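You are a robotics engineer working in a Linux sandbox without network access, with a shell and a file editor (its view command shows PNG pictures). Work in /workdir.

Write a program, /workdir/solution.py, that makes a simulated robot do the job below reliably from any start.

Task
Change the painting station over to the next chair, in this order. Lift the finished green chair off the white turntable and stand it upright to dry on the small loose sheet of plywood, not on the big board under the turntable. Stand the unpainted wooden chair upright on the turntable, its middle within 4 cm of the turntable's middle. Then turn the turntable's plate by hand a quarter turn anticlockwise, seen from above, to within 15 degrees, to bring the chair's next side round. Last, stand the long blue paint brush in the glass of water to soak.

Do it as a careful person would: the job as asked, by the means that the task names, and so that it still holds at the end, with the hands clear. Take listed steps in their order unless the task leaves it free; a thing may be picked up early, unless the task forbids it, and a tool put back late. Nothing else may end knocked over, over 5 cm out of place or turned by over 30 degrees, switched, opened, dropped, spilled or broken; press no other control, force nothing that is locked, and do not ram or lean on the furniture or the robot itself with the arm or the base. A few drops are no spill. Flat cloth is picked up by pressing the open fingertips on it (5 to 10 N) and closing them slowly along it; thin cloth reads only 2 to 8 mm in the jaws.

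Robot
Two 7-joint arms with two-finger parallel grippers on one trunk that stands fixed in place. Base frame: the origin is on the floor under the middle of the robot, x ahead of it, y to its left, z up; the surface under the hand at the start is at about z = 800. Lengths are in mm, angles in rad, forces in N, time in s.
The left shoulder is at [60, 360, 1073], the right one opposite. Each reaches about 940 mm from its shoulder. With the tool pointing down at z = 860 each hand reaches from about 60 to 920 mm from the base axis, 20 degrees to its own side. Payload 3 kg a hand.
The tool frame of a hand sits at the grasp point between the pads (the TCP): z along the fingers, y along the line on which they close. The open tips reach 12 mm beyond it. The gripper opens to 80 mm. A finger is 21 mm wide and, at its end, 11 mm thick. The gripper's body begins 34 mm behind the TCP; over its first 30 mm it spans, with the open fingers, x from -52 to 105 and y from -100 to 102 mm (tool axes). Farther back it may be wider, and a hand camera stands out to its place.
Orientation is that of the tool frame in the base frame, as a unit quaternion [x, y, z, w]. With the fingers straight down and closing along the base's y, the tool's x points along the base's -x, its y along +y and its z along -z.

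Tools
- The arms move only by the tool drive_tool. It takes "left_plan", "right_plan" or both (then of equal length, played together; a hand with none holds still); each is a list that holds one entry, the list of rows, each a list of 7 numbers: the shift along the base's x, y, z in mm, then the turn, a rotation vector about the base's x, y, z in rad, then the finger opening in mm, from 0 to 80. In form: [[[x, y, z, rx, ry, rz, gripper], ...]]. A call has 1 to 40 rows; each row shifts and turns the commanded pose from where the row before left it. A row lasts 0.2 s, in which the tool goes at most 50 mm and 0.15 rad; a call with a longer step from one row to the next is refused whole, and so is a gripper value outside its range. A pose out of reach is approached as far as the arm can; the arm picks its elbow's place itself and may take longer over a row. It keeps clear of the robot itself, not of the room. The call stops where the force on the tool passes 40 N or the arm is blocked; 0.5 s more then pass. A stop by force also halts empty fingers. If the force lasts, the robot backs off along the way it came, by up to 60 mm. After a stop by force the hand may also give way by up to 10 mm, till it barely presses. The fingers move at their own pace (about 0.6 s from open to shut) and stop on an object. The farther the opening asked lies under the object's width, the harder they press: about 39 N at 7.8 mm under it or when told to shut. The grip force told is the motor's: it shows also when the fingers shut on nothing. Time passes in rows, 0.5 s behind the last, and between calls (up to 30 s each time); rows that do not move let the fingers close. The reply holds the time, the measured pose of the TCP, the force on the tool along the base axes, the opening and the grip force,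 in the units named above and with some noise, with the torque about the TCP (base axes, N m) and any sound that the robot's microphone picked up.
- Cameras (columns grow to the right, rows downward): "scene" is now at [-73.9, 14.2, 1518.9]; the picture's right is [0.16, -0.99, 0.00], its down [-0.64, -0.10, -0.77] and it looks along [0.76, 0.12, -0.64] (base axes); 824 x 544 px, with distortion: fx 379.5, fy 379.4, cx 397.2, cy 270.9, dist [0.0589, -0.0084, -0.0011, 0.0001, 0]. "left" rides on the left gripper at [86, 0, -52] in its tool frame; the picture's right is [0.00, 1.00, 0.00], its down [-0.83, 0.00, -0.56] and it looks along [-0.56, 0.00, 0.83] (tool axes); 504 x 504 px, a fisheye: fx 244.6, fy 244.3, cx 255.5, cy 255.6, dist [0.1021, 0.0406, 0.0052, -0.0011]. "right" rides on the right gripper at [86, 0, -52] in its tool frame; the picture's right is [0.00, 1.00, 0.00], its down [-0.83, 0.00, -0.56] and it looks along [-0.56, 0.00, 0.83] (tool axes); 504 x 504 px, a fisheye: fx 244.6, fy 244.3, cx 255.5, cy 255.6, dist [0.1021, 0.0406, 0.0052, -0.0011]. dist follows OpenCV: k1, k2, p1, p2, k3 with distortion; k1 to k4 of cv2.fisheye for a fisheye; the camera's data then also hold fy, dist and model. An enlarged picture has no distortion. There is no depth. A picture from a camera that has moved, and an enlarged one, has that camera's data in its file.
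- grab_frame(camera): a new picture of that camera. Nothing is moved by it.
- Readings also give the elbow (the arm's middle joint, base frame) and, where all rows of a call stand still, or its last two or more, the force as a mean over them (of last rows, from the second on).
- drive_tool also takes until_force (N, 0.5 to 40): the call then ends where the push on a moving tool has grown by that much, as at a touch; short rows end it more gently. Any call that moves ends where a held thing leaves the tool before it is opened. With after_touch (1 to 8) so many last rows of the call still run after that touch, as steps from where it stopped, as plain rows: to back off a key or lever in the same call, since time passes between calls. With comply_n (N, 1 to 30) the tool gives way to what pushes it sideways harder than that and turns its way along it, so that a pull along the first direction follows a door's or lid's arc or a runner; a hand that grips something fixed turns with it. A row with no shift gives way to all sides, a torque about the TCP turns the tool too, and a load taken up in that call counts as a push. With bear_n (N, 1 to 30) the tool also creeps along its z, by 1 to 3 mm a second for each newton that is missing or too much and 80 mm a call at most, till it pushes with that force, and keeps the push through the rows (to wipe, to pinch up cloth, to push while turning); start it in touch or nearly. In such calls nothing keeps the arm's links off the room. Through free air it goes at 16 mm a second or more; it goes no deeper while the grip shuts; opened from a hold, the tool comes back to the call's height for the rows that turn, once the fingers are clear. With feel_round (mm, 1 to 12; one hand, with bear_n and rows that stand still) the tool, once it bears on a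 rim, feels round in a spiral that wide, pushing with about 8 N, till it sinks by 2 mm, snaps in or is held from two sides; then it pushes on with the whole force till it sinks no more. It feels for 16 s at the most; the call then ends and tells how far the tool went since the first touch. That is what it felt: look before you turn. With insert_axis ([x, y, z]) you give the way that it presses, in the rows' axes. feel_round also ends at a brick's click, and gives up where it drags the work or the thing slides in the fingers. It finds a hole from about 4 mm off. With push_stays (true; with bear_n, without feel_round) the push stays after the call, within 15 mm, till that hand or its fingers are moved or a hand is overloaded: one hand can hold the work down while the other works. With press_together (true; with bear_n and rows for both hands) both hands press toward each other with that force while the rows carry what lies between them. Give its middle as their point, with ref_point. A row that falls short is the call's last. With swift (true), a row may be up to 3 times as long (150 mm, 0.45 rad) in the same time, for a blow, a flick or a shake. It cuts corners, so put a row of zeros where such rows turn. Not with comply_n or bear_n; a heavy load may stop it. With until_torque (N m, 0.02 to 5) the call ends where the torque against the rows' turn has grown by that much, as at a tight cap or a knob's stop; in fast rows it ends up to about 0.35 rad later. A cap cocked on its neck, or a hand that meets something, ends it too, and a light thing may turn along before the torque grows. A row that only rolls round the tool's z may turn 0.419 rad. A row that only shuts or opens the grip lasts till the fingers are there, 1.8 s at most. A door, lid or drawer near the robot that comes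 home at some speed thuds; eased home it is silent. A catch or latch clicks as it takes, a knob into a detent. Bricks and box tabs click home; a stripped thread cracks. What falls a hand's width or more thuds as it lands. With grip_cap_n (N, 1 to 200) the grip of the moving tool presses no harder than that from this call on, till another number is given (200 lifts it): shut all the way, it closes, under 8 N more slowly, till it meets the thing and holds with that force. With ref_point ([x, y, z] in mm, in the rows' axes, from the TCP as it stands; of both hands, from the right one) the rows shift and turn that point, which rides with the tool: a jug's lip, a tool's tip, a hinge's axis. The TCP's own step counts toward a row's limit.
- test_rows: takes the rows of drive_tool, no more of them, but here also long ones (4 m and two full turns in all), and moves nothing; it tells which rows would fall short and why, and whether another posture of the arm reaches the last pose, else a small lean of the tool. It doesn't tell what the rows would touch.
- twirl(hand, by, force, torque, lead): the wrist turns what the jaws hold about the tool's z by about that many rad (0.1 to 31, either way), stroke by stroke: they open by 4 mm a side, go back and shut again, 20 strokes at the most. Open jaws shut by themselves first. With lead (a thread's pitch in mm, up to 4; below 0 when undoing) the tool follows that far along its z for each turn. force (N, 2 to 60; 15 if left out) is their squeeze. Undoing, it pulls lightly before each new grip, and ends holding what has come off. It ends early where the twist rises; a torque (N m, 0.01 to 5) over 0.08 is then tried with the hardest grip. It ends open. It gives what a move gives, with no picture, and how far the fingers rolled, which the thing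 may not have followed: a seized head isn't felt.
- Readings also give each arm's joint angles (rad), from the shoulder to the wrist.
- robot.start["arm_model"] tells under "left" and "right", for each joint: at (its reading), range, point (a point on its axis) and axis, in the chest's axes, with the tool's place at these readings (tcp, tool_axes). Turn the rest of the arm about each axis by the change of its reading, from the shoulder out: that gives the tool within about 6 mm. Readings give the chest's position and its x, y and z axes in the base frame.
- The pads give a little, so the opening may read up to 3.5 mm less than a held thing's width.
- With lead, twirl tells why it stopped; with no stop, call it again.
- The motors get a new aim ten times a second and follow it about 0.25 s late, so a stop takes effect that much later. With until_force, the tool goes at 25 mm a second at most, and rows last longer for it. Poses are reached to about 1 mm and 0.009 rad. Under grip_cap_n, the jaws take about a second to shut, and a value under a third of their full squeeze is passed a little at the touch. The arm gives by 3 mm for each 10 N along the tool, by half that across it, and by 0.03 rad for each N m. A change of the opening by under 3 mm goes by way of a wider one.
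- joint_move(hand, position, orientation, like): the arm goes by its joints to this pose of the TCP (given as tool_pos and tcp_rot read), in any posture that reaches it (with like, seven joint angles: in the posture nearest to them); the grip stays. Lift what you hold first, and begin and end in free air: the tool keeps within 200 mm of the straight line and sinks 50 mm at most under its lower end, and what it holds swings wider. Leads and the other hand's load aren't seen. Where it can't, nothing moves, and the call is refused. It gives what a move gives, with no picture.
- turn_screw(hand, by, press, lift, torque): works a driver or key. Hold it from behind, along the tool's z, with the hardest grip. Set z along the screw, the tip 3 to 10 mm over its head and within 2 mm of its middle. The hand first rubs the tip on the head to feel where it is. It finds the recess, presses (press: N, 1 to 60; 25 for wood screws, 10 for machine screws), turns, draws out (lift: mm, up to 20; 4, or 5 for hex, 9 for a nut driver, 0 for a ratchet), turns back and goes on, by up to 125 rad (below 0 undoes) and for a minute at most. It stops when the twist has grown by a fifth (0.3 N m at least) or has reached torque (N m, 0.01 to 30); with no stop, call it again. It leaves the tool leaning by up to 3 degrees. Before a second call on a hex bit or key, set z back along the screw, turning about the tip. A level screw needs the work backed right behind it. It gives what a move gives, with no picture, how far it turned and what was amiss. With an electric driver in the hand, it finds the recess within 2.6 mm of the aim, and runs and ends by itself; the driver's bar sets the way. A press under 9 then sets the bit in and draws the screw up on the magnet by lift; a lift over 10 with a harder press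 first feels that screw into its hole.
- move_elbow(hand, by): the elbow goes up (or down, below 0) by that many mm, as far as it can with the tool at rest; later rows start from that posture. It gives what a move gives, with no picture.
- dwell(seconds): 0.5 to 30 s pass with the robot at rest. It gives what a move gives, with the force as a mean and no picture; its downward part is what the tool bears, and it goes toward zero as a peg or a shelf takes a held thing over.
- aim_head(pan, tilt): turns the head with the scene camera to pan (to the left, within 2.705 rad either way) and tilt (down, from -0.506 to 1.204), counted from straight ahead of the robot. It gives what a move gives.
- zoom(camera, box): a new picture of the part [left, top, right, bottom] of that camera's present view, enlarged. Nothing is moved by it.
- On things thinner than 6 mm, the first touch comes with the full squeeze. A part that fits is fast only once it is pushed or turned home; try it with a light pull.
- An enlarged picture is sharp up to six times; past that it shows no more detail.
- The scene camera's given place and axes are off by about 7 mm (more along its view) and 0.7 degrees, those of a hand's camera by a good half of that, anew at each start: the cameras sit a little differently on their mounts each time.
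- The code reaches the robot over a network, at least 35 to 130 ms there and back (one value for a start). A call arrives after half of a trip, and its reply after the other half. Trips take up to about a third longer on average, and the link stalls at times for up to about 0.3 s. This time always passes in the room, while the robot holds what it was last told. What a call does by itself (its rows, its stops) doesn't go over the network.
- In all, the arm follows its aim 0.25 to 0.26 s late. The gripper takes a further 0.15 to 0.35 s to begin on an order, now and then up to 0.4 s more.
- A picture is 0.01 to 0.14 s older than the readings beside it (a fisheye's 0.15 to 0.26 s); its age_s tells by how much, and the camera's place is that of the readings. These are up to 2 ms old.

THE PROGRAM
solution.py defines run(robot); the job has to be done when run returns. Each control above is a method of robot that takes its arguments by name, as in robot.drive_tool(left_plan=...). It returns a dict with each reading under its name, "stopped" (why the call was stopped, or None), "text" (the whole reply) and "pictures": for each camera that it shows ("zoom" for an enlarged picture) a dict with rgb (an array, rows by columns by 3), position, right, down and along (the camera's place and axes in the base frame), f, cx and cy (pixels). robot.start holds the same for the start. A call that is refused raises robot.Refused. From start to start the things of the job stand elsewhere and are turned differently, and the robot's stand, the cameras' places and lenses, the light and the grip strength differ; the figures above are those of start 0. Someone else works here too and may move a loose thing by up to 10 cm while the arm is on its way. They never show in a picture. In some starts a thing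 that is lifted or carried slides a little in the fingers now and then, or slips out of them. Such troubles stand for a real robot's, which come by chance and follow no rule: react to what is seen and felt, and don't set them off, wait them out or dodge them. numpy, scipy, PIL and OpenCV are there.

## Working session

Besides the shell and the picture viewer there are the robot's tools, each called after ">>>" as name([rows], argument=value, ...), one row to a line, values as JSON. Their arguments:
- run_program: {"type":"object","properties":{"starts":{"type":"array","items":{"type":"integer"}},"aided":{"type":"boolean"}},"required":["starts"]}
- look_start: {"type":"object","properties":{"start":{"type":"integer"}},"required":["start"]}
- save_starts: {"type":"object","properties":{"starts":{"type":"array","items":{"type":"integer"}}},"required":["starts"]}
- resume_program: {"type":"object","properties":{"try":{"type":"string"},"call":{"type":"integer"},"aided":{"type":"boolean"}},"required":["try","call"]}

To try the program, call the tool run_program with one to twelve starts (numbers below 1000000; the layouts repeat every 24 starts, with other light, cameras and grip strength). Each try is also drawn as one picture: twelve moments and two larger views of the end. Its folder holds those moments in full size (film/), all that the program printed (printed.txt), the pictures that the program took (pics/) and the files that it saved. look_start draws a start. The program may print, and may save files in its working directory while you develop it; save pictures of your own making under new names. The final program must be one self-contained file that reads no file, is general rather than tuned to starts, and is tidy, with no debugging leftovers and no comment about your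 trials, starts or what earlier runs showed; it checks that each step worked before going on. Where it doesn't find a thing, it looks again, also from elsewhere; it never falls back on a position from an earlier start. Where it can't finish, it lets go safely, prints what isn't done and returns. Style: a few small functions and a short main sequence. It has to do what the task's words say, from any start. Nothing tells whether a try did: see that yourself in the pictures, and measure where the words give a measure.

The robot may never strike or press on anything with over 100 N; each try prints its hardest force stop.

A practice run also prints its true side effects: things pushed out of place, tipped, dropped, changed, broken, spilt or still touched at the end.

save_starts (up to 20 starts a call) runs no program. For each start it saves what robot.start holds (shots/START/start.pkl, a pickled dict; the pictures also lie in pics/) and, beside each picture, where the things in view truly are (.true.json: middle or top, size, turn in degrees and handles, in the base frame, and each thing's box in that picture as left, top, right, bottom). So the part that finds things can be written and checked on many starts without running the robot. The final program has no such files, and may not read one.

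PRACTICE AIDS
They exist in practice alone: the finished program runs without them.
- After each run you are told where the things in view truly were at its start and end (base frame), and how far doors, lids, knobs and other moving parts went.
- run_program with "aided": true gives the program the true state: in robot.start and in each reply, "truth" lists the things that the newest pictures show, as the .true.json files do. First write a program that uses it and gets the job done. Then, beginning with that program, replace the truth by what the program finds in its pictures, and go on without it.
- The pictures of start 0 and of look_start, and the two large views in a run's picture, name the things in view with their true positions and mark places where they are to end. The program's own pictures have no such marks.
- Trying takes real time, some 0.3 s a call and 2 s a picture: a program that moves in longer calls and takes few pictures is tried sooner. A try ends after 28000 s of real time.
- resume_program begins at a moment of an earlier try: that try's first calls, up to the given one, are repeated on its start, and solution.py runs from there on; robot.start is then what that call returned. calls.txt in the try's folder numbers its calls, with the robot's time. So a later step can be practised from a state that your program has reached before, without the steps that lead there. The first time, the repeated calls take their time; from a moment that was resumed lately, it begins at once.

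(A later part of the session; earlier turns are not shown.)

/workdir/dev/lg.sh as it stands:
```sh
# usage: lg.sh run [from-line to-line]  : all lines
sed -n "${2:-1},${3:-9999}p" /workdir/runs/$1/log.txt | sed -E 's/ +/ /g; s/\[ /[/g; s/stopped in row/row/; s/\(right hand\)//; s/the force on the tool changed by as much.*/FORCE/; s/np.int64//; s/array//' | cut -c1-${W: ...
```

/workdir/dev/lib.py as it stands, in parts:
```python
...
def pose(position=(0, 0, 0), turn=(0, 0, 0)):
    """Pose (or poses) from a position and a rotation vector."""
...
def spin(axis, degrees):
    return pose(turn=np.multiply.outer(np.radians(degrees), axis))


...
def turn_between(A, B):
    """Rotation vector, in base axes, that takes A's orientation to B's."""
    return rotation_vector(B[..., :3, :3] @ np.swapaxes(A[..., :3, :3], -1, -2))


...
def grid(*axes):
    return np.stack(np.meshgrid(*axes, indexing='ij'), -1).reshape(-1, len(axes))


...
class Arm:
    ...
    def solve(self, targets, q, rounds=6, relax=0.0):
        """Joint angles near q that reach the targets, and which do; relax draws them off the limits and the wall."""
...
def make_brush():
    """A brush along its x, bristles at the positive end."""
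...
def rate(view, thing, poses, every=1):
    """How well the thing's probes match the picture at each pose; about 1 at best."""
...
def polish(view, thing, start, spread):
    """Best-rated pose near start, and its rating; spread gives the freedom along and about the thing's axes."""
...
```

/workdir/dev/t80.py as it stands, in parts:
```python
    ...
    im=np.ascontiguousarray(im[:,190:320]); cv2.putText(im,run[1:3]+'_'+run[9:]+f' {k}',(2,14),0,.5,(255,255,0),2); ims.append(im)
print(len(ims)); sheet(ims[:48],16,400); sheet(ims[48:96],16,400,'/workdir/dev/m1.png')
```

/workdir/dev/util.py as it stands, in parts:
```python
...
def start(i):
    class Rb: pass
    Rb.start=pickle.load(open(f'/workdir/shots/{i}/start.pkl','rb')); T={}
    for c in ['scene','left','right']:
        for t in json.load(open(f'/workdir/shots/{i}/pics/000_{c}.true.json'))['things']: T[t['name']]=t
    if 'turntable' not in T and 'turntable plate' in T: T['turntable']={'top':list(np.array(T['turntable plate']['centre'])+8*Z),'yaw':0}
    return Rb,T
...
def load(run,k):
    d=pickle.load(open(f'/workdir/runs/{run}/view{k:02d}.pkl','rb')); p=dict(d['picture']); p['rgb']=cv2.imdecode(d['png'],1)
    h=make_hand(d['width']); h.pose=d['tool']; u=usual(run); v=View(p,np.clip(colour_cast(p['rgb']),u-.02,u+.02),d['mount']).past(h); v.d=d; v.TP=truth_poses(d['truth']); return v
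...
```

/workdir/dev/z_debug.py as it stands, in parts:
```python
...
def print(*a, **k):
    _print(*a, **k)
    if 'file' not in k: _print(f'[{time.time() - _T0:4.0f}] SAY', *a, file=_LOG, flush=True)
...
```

View /workdir/dev/m0.png

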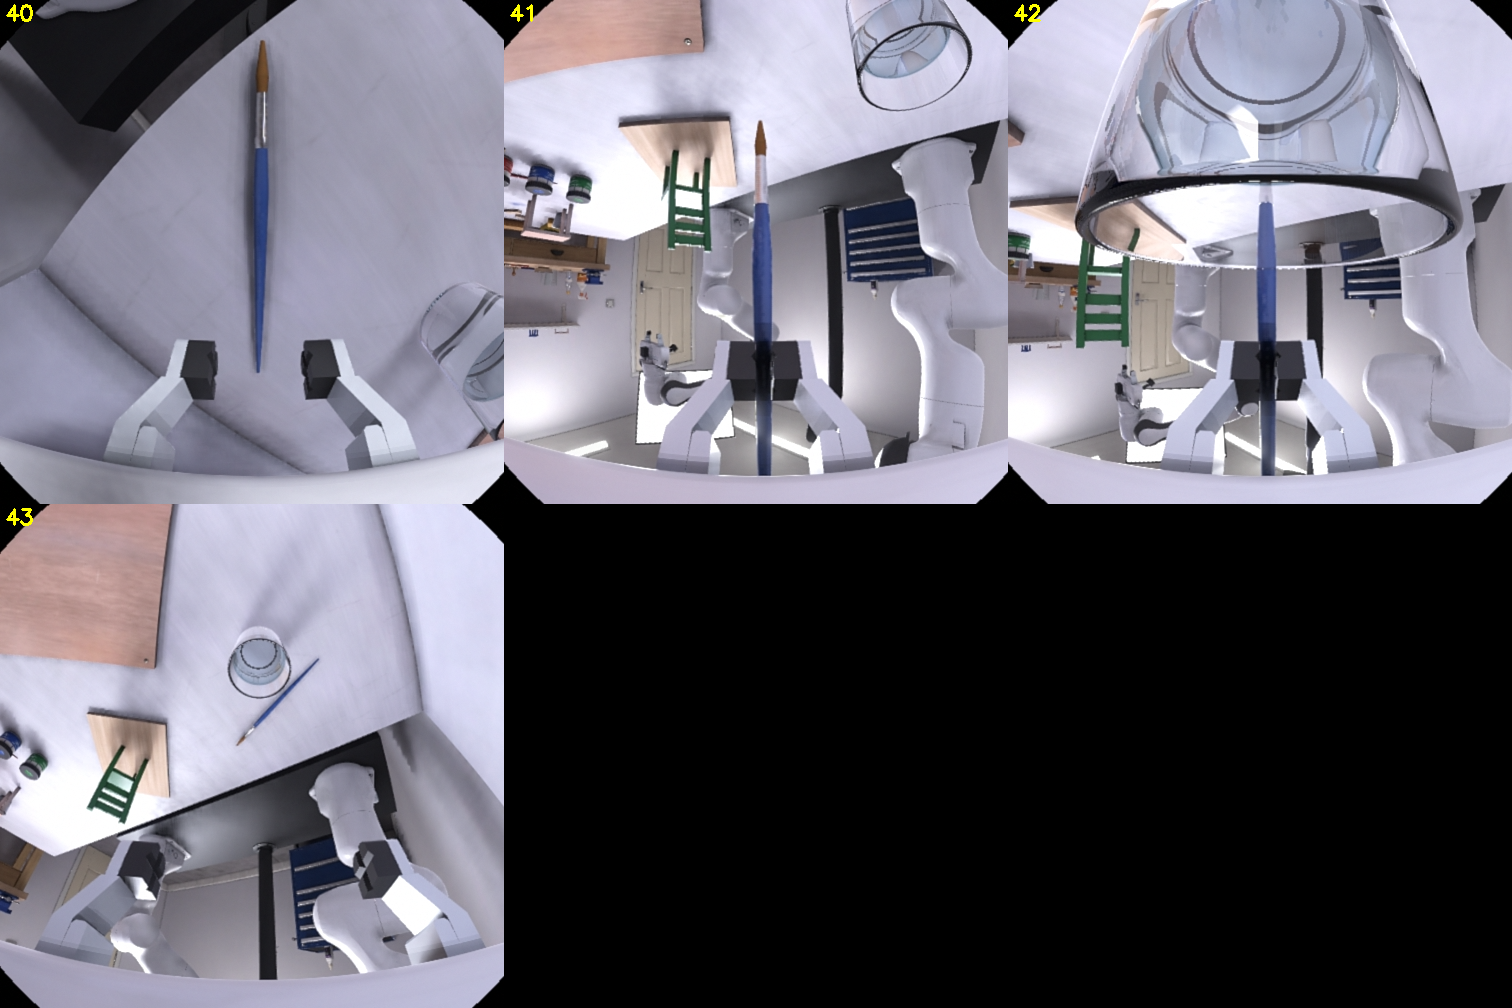

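```bash
cd /workdir/dev; sed -i 's/sheet(ims\[:48\],16,400); sheet(ims\[48:96\]/sheet(ims[48:96],16,400); sheet(ims[96:]/' t80.py; OMP_NUM_THREADS=1 python3 t80.py
```

```text
200
103
```

View /workdir/dev/m0.png

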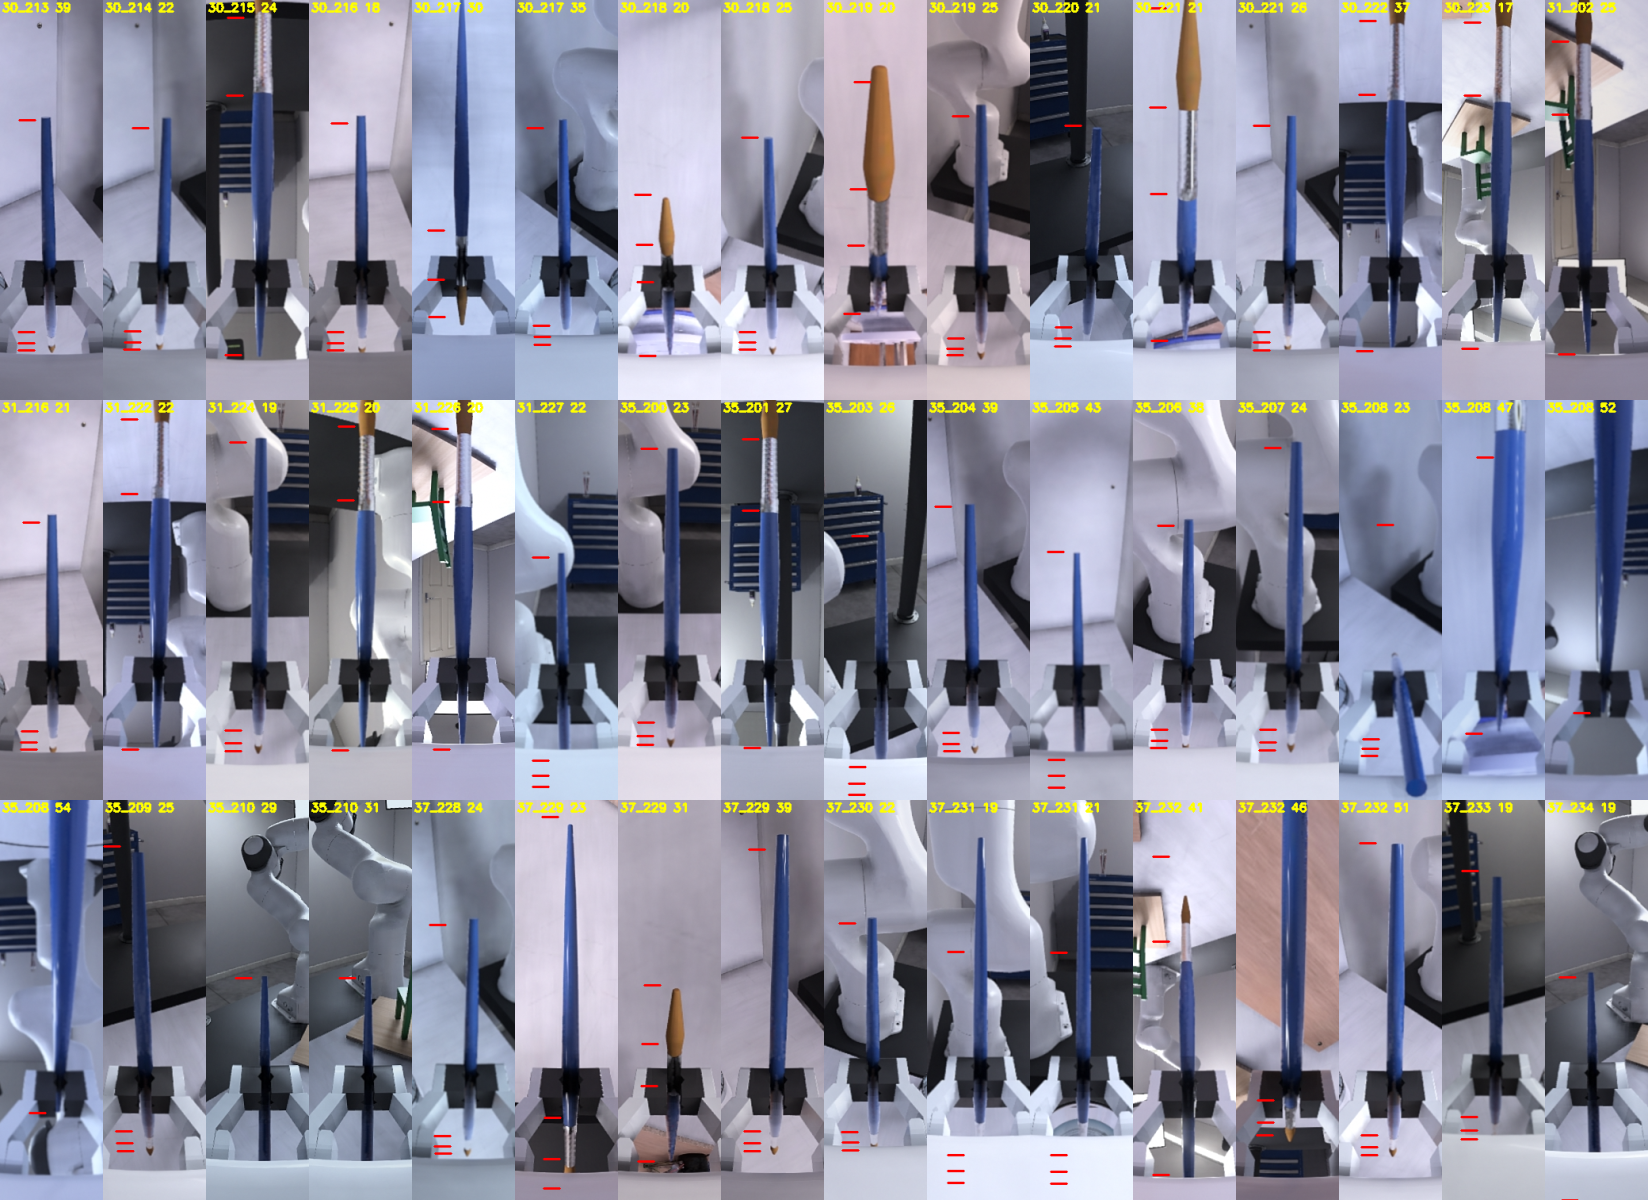

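```bash
cd /workdir; W=170 sh dev/lg.sh 037_start231 | grep -A40 "PLAN brush" | grep -vE "joint r"; cat > dev/t84.py <<'E'
from util import *
data=pickle.load(open('brushheld.pkl','rb')); B=make_brush()
xs=np.arange(-109,111,3.); r=np.interp(xs,[-111,-92,-66,-20,26,54,56,84,94,112.5],[1.27,1.85,2.5,3.4,4.25,3.45,3.0,2.8,3.3,1.3])
def sides(m): return np.vstack([np.c_[xs,s*(r+m),0*xs] for s in (-1,1)])
ax=lambda *x: grid(x,[0],[0])
B.probes=[(sides(0),'side',1.0),(ax(-111.3,54,85,112.5),'end',0.3),(ax(-109,-104,45,51),'blue',0.1),(ax(-114,-118,58,63),'blue',-0.1)]
def maps(v):
    for n,o,k in (('side',(1,0),(1,7)),('end',(0,1),(13,1))):
        g=np.linalg.norm(cv2.blur(cv2.Sobel(v.colour,cv2.CV_32F,*o,scale=.125),(1,7) if n=='side' else (3,1)),axis=2)
        v.maps[n]=(g/(cv2.dilate(g,np.ones(k,np.uint8))+0.01))**3
def est(v,hold):
    maps(v)
    tool=v.d['tool']; start=tool@np.linalg.inv(hold)
    pad=pose((hold[0,3],0,0)); B.heart=(pad[:3,3],None)
    sl,sw,yaw,y=grid(np.arange(-21,22,3),np.arange(-60,61,3),np.arange(-3,3.1,.75),np.arange(-1.2,1.3,.6)).T
    P=start@pad@spin(Y,sw)@spin(Z,yaw)@pose(np.c_[sl,y-0*y,0*y])@np.linalg.inv(pad)
    P=pose(-np.linalg.solve(tool,start@pad)[1,3]*tool[:3,1])@P
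    s=rate(v,B,P); c=[]
    for a in range(-60,61,12):
        m=np.flatnonzero(np.abs(sw-a)<=6); c.append(polish(v,B,P[m[s[m].argmax()]],np.array([1.5,.3,.5,0,.02,.008])))
    res=[]
    for at,s in c:
        rel=np.linalg.solve(start@pad,at@pad); res.append((round(float(s),2),int(np.degrees(turn_between(np.eye(4),rel)[1])),int(rel[0,3])))
    return res,c
if __name__=='__main__':
  for run,k,hold,g in data[::int(sys.argv[1])]+[d for d in data if '208' in d[0] or '028_start206' in d[0] or '232' in d[0] or '231' in d[0]]:
    v=load(run,k); res,_=est(v,hold); b=sorted(res,reverse=True)
    print(run,k,'x',int(hold[0,3]),int(hold[0,0]*10),'at0',res[5],'best',b[:3], '<<<' if b[0][0]>res[5][0]+0.05 else '')
E
cd dev; time OMP_NUM_THREADS=1 python3 t84.py 6
```

```text
[417] PLAN brush to glass ((4), 6, ([-44. , 0. , 11.3]), 'z', [-0.26, -0.03, -0.97])
[432] #88 VIEW 17 q [-0.19, -0.56, 0.08, 2.54, -0.03, 1.41, -0.26]
[433] track glass True 1.23 [307.9 -244.1 800. ] yaw 0.0 tilt 0.0
[434] track brush True 0.94 [403.2 -405. 803.6] yaw 9.7 tilt 0.0
[438] #89 drive r t 211.6 [378.6 -408. 882.7] F [-1. 0. -0.5] w 33.8 
[441] #91 VIEW 18 q [-0.2, -0.17, 0.08, 2.8, -0.09, 0.77, -0.22]
[442] track brush True 0.91 [401.2 -405.4 803.6] yaw 9.7 tilt 0.0
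[446] #92 drive r t 217.4 [357.8 -413.7 824.3] F [-0.2 0.5 0. ] w 33.8 {'until_force': 3} 
[451] #93 drive r t 221.8 [357.3 -413.3 814.4] F [-0.6 -0.2 0.9] w 33.8 {'until_force': 2.2} row 19 : FORCE
[452] #94 drive r t 222.6 [357.3 -413.3 814.4] F [0.3 -0.5 -0.3] w 33.8 
[454] #95 drive r t 224.8 [357.5 -413.3 815.5] F [-0.5 0.1 0.9] w 7.2 
[454] pick ok
[461] #96 drive r t 228.9 [358.4 -414.7 957.7] F [0. -1. 1.2] w 7.2 
[467] #97 drive r t 232.9 [345.1 -353.4 1097.5] F [-0.7 -0.1 -0.9] w 7.2 
[471] #99 VIEW 19 q [-0.13, 0.17, 0.14, 2.07, 0.02, 2.41, 0.04]
[473] track glass False 0.17 [307.9 -244.1 800. ] yaw 0.0 tilt 0.0
[480] #100 drive r t 237.9 [347.2 -351. 1168.8] F [-0.3 0.6 -0.7] w 7.2 
[481] #101 drive r t 238.7 [347.3 -354.1 1168.1] F [0. 1.1 0.3] w 7.2 
[485] #103 VIEW 20 q [-0.13, 0.1, 0.14, 1.97, 0.01, 2.58, 0.03]
[487] track glass False 0.00 [307.9 -244.1 800. ] yaw 0.0 tilt 0.0
[491] #104 drive r t 243.0 [280. -246.9 1168.6] F [-0.5 0.5 -0.1] w 7.2 
[502] #105 drive r t 251.6 [280.5 -240.5 1006.7] F [0.1 0.4 0.5] w 7.2 {'until_force': 3} 
[504] #106 drive r t 253.2 [281.2 -245.4 990.3] F [-0.6 1. -0.8] w 7.2 {'until_force': 3} 
[517] #107 drive r t 261.8 [281.1 -245.1 943.4] F [-0.1 0.7 -0.1] w 7.2 {'until_force': 2.2} 
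[521] #108 drive r t 263.1 [281. -245.2 940.1] F [0. 0.2 0. ] w 7.2 {'until_force': 2.2} row 4 : FORCE
[528] #110 VIEW 21 q [0.01, 0.35, 0.23, 2.32, 0.23, 1.96, 0.18]
[533] #111 drive r t 267.0 [281. -245.2 940.2] F [-1. 0. 0.3] w 34.1 
[536] #112 drive r t 269.0 [349.4 -245.3 943.5] F [0. 0. 0.7] w 34.1 
[538] #113 drive r t 270.8 [353.1 -246.4 1123.4] F [0.5 -0.4 0.5] w 34.1 
[538] put ok
[540] #114 drive r t 273.4 [353.5 -246.5 1123.8] F [-0.3 -0.3 -0.7] w 79.9 
[547] #117 VIEW 22 q [0.11, 0.12, 0.09, 1.84, 0.15, 2.0, 0.2]
[549] search brush 150 0.94 [269.8 -248.9 904.5] yaw 4.6 tilt 56.0
[550] track glass True 1.00 [307.6 -243.9 800. ] yaw 0.0 tilt 0.0
[550] SAY Done: stand the brush in the glass
[550] END
012_start101 17 x 34 9 at0 (0.47, 6, -5) best [(0.5, -11, 0), (0.49, -53, -4), (0.48, 44, -5)] 
012_start104 17 x -18 -9 at0 (0.6, -5, 0) best [(0.74, 5, 0), (0.62, -29, -12), (0.62, -29, -12)] <<<
012_start112 17 x -37 -9 at0 (0.64, 0, 0) best [(0.64, 0, 0), (0.62, 12, -5), (0.59, -7, 1)] 
012_start115 54 x -36 -9 at0 (0.65, 2, -2) best [(0.66, 5, -3), (0.65, 2, -2), (0.58, -13, -2)] 
012_start118 23 x 79 9 at0 (0.48, -6, 5) best [(0.56, -60, -6), (0.53, -50, -16), (0.48, -6, 5)] <<<
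013_start121 19 x 77 -8 at0 (0.94, -2, 4) best [(0.95, -3, 3), (0.94, -2, 4), (0.69, 5, 3)] 
013_start123 26 x -42 -9 at0 (0.68, 0, 0) best [(0.68, 0, 0), (0.67, -5, 0), (0.66, 5, 0)] 
013_start129 19 x -30 9 at0 (0.55, -4, -3) best [(0.55, 27, 19), (0.55, -4, -3), (0.55, -4, -3)] 
013_start134 21 x -36 -9 at0 (0.59, 6, -3) best [(0.59, 6, -3), (0.59, 6, -3), (0.55, 23, -11)] 
015_start130 34 x -30 9 at0 (0.55, 0, 0) best [(0.63, -4, -4), (0.55, 0, 0), (0.54, 45, 11)] <<<
024_start122 11 x -36 -9 at0 (0.6, 0, 0) best [(0.6, 0, 0), (0.57, -10, 2), (0.56, -53, -11)] 
027_start122 13 x -12 9 at0 (0.43, 2, 1) best [(0.59, 42, 14), (0.59, 42, 14), (0.52, 29, 7)] <<<
028_start203 18 x -44 -9 at0 (0.56, 3, -17) best [(0.56, 3, -17), (0.54, -17, -14), (0.54, -17, -14)] 
028_start205 24 x -37 -9 at0 (0.7, -3, 0) best [(0.71, -17, 0), (0.7, -3, 0), (0.69, -23, 0)] 
028_start208 18 x -37 -9 at0 (0.46, -3, 12) best [(0.62, 14, 1), (0.59, 16, 0), (0.51, -60, 0)] <<<
028_start211 17 x -20 -9 at0 (0.68, 5, 1) best [(0.68, 5, 1), (0.68, 5, 1), (0.63, -30, -13)] 
030_start214 22 x -36 -9 at0 (0.74, -3, -2) best [(0.74, -3, -2), (0.74, -4, -1), (0.62, -20, -3)] 
030_start217 30 x 76 -8 at0 (0.98, -2, 3) best [(0.98, -2, 3), (0.86, -5, -5), (0.62, -30, 2)] 
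030_start218 25 x -36 -9 at0 (0.64, -5, 2) best [(0.64, -5, 2), (0.64, -8, 2), (0.55, -58, -11)] 
030_start220 21 x -37 -9 at0 (0.67, 2, 0) best [(0.67, 2, 0), (0.6, -11, 2), (0.56, -15, 2)] 
030_start222 37 x -29 9 at0 (0.53, -6, -3) best [(0.56, -12, -3), (0.53, -6, -3), (0.48, 27, 16)] 
031_start216 21 x -36 -9 at0 (0.68, 1, -2) best [(0.73, -7, -1), (0.68, 1, -2), (0.61, -20, -2)] 
031_start225 20 x -29 9 at0 (0.84, -1, -4) best [(0.84, -1, -4), (0.79, -2, -4), (0.68, 29, 12)] 
035_start200 23 x -18 -9 at0 (0.54, 3, -5) best [(0.59, -8, -2), (0.58, -20, -11), (0.55, 11, 1)] 
035_start204 39 x -36 -9 at0 (0.72, -2, 0) best [(0.72, -2, 0), (0.71, 4, -1), (0.67, -7, 0)] 
035_start207 24 x -20 -9 at0 (0.61, 4, 0) best [(0.61, 4, 0), (0.61, 4, 0), (0.5, -12, -9)] 
035_start208 52 x -75 9 at0 (0.35, 7, -20) best [(0.39, 59, -7), (0.39, 52, -12), (0.38, 19, -7)] 
035_start210 30 x -55 -8 at0 (0.64, 1, 0) best [(0.68, -38, -15), (0.68, -41, -17), (0.65, -14, -3)] 
037_start229 31 x 59 9 at0 (0.67, -3, -2) best [(0.67, -3, -2), (0.59, -3, -15), (0.49, 11, -5)] 
037_start231 19 x -44 -9 at0 (0.37, 5, 5) best [(0.49, 42, -15), (0.45, 31, -6), (0.41, 38, -13)] <<<
037_start232 47 x 34 -9 at0 (0.8, 0, -15) best [(0.8, 0, -15), (0.72, 7, 16), (0.71, -33, -15)] 
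037_start234 20 x -54 -8 at0 (0.64, -2, -3) best [(0.71, -38, -19), (0.7, -33, -15), (0.68, -21, -8)] <<<
037_start237 23 x -38 -9 at0 (0.66, 0, 1) best [(0.66, 0, 1), (0.64, -7, 2), (0.61, 3, 0)] 
037_start239 27 x -30 9 at0 (0.65, -5, -3) best [(0.65, -5, -3), (0.65, -5, -3), (0.62, 30, 15)] 
028_start206 20 x -37 -9 at0 (0.52, -4, 4) best [(0.6, -60, -11), (0.58, -50, -6), (0.55, -18, 5)] <<<
028_start206 21 x -37 -9 at0 (0.43, 0, 3) best [(0.58, 12, -2), (0.54, -57, -9), (0.5, 54, 15)] <<<
028_start208 17 x -37 -9 at0 (0.46, -1, 10) best [(0.58, 58, 18), (0.55, 58, 13), (0.52, -57, 0)] <<<
028_start208 18 x -37 -9 at0 (0.46, -3, 12) best [(0.62, 14, 1), (0.59, 16, 0), (0.51, -60, 0)] <<<
035_start208 23 x -37 -9 at0 (0.29, 0, 17) best [(0.3, 46, -4), (0.29, 0, 17), (0.27, 46, 11)] 
035_start208 24 x -37 -9 at0 (0.22, 0, 8) best [(0.22, 0, 8), (0.2, 46, 4), (0.16, -11, 11)] 
035_start208 47 x -37 9 at0 (0.76, 0, 6) best [(0.77, -1, 6), (0.76, 0, 6), (0.61, 18, 18)] 
035_start208 48 x -37 9 at0 (0.72, 0, 6) best [(0.73, -3, 5), (0.72, 0, 6), (0.6, 5, 8)] 
035_start208 52 x -75 9 at0 (0.35, 7, -20) best [(0.39, 59, -7), (0.39, 52, -12), (0.38, 19, -7)] 
035_start208 53 x -75 9 at0 (0.42, 7, -22) best [(0.46, 51, 10), (0.45, 18, -7), (0.45, 18, -7)] 
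035_start208 54 x -75 9 at0 (0.36, 4, -22) best [(0.53, 23, 0), (0.52, 18, -8), (0.49, 29, 12)] <<<
037_start231 19 x -44 -9 at0 (0.37, 5, 5) best [(0.49, 42, -15), (0.45, 31, -6), (0.41, 38, -13)] <<<
037_start231 20 x -44 -9 at0 (0.38, -6, -17) best [(0.59, 29, -22), (0.55, 36, -17), (0.53, 42, -14)] <<<
037_start231 21 x -44 -9 at0 (0.43, -3, -15) best [(0.48, 55, 11), (0.46, 36, -3), (0.45, 42, -3)] 
037_start232 41 x -12 9 at0 (0.31, 7, -9) best [(0.71, 38, 2), (0.68, 47, 7), (0.62, 52, 11)] <<<
037_start232 42 x -12 9 at0 (0.38, 0, -8) best [(0.57, 48, 7), (0.5, 54, 6), (0.5, 42, 1)] <<<
037_start232 46 x 34 -9 at0 (0.8, 0, 6) best [(0.8, 0, 6), (0.71, 6, 19), (0.69, -35, -14)] 
037_start232 47 x 34 -9 at0 (0.8, 0, -15) best [(0.8, 0, -15), (0.72, 7, 16), (0.71, -33, -15)] 
037_start232 51 x -19 -9 at0 (0.67, -1, 0) best [(0.67, -1, 0), (0.55, -15, -18), (0.54, -18, -22)] 
037_start232 52 x -19 -9 at0 (0.7, 0, 0) best [(0.7, 0, 0), (0.64, -17, -9), (0.6, 6, 5)] 
real	1m8.884s
user	1m6.448s
sys	0m1.656s
```

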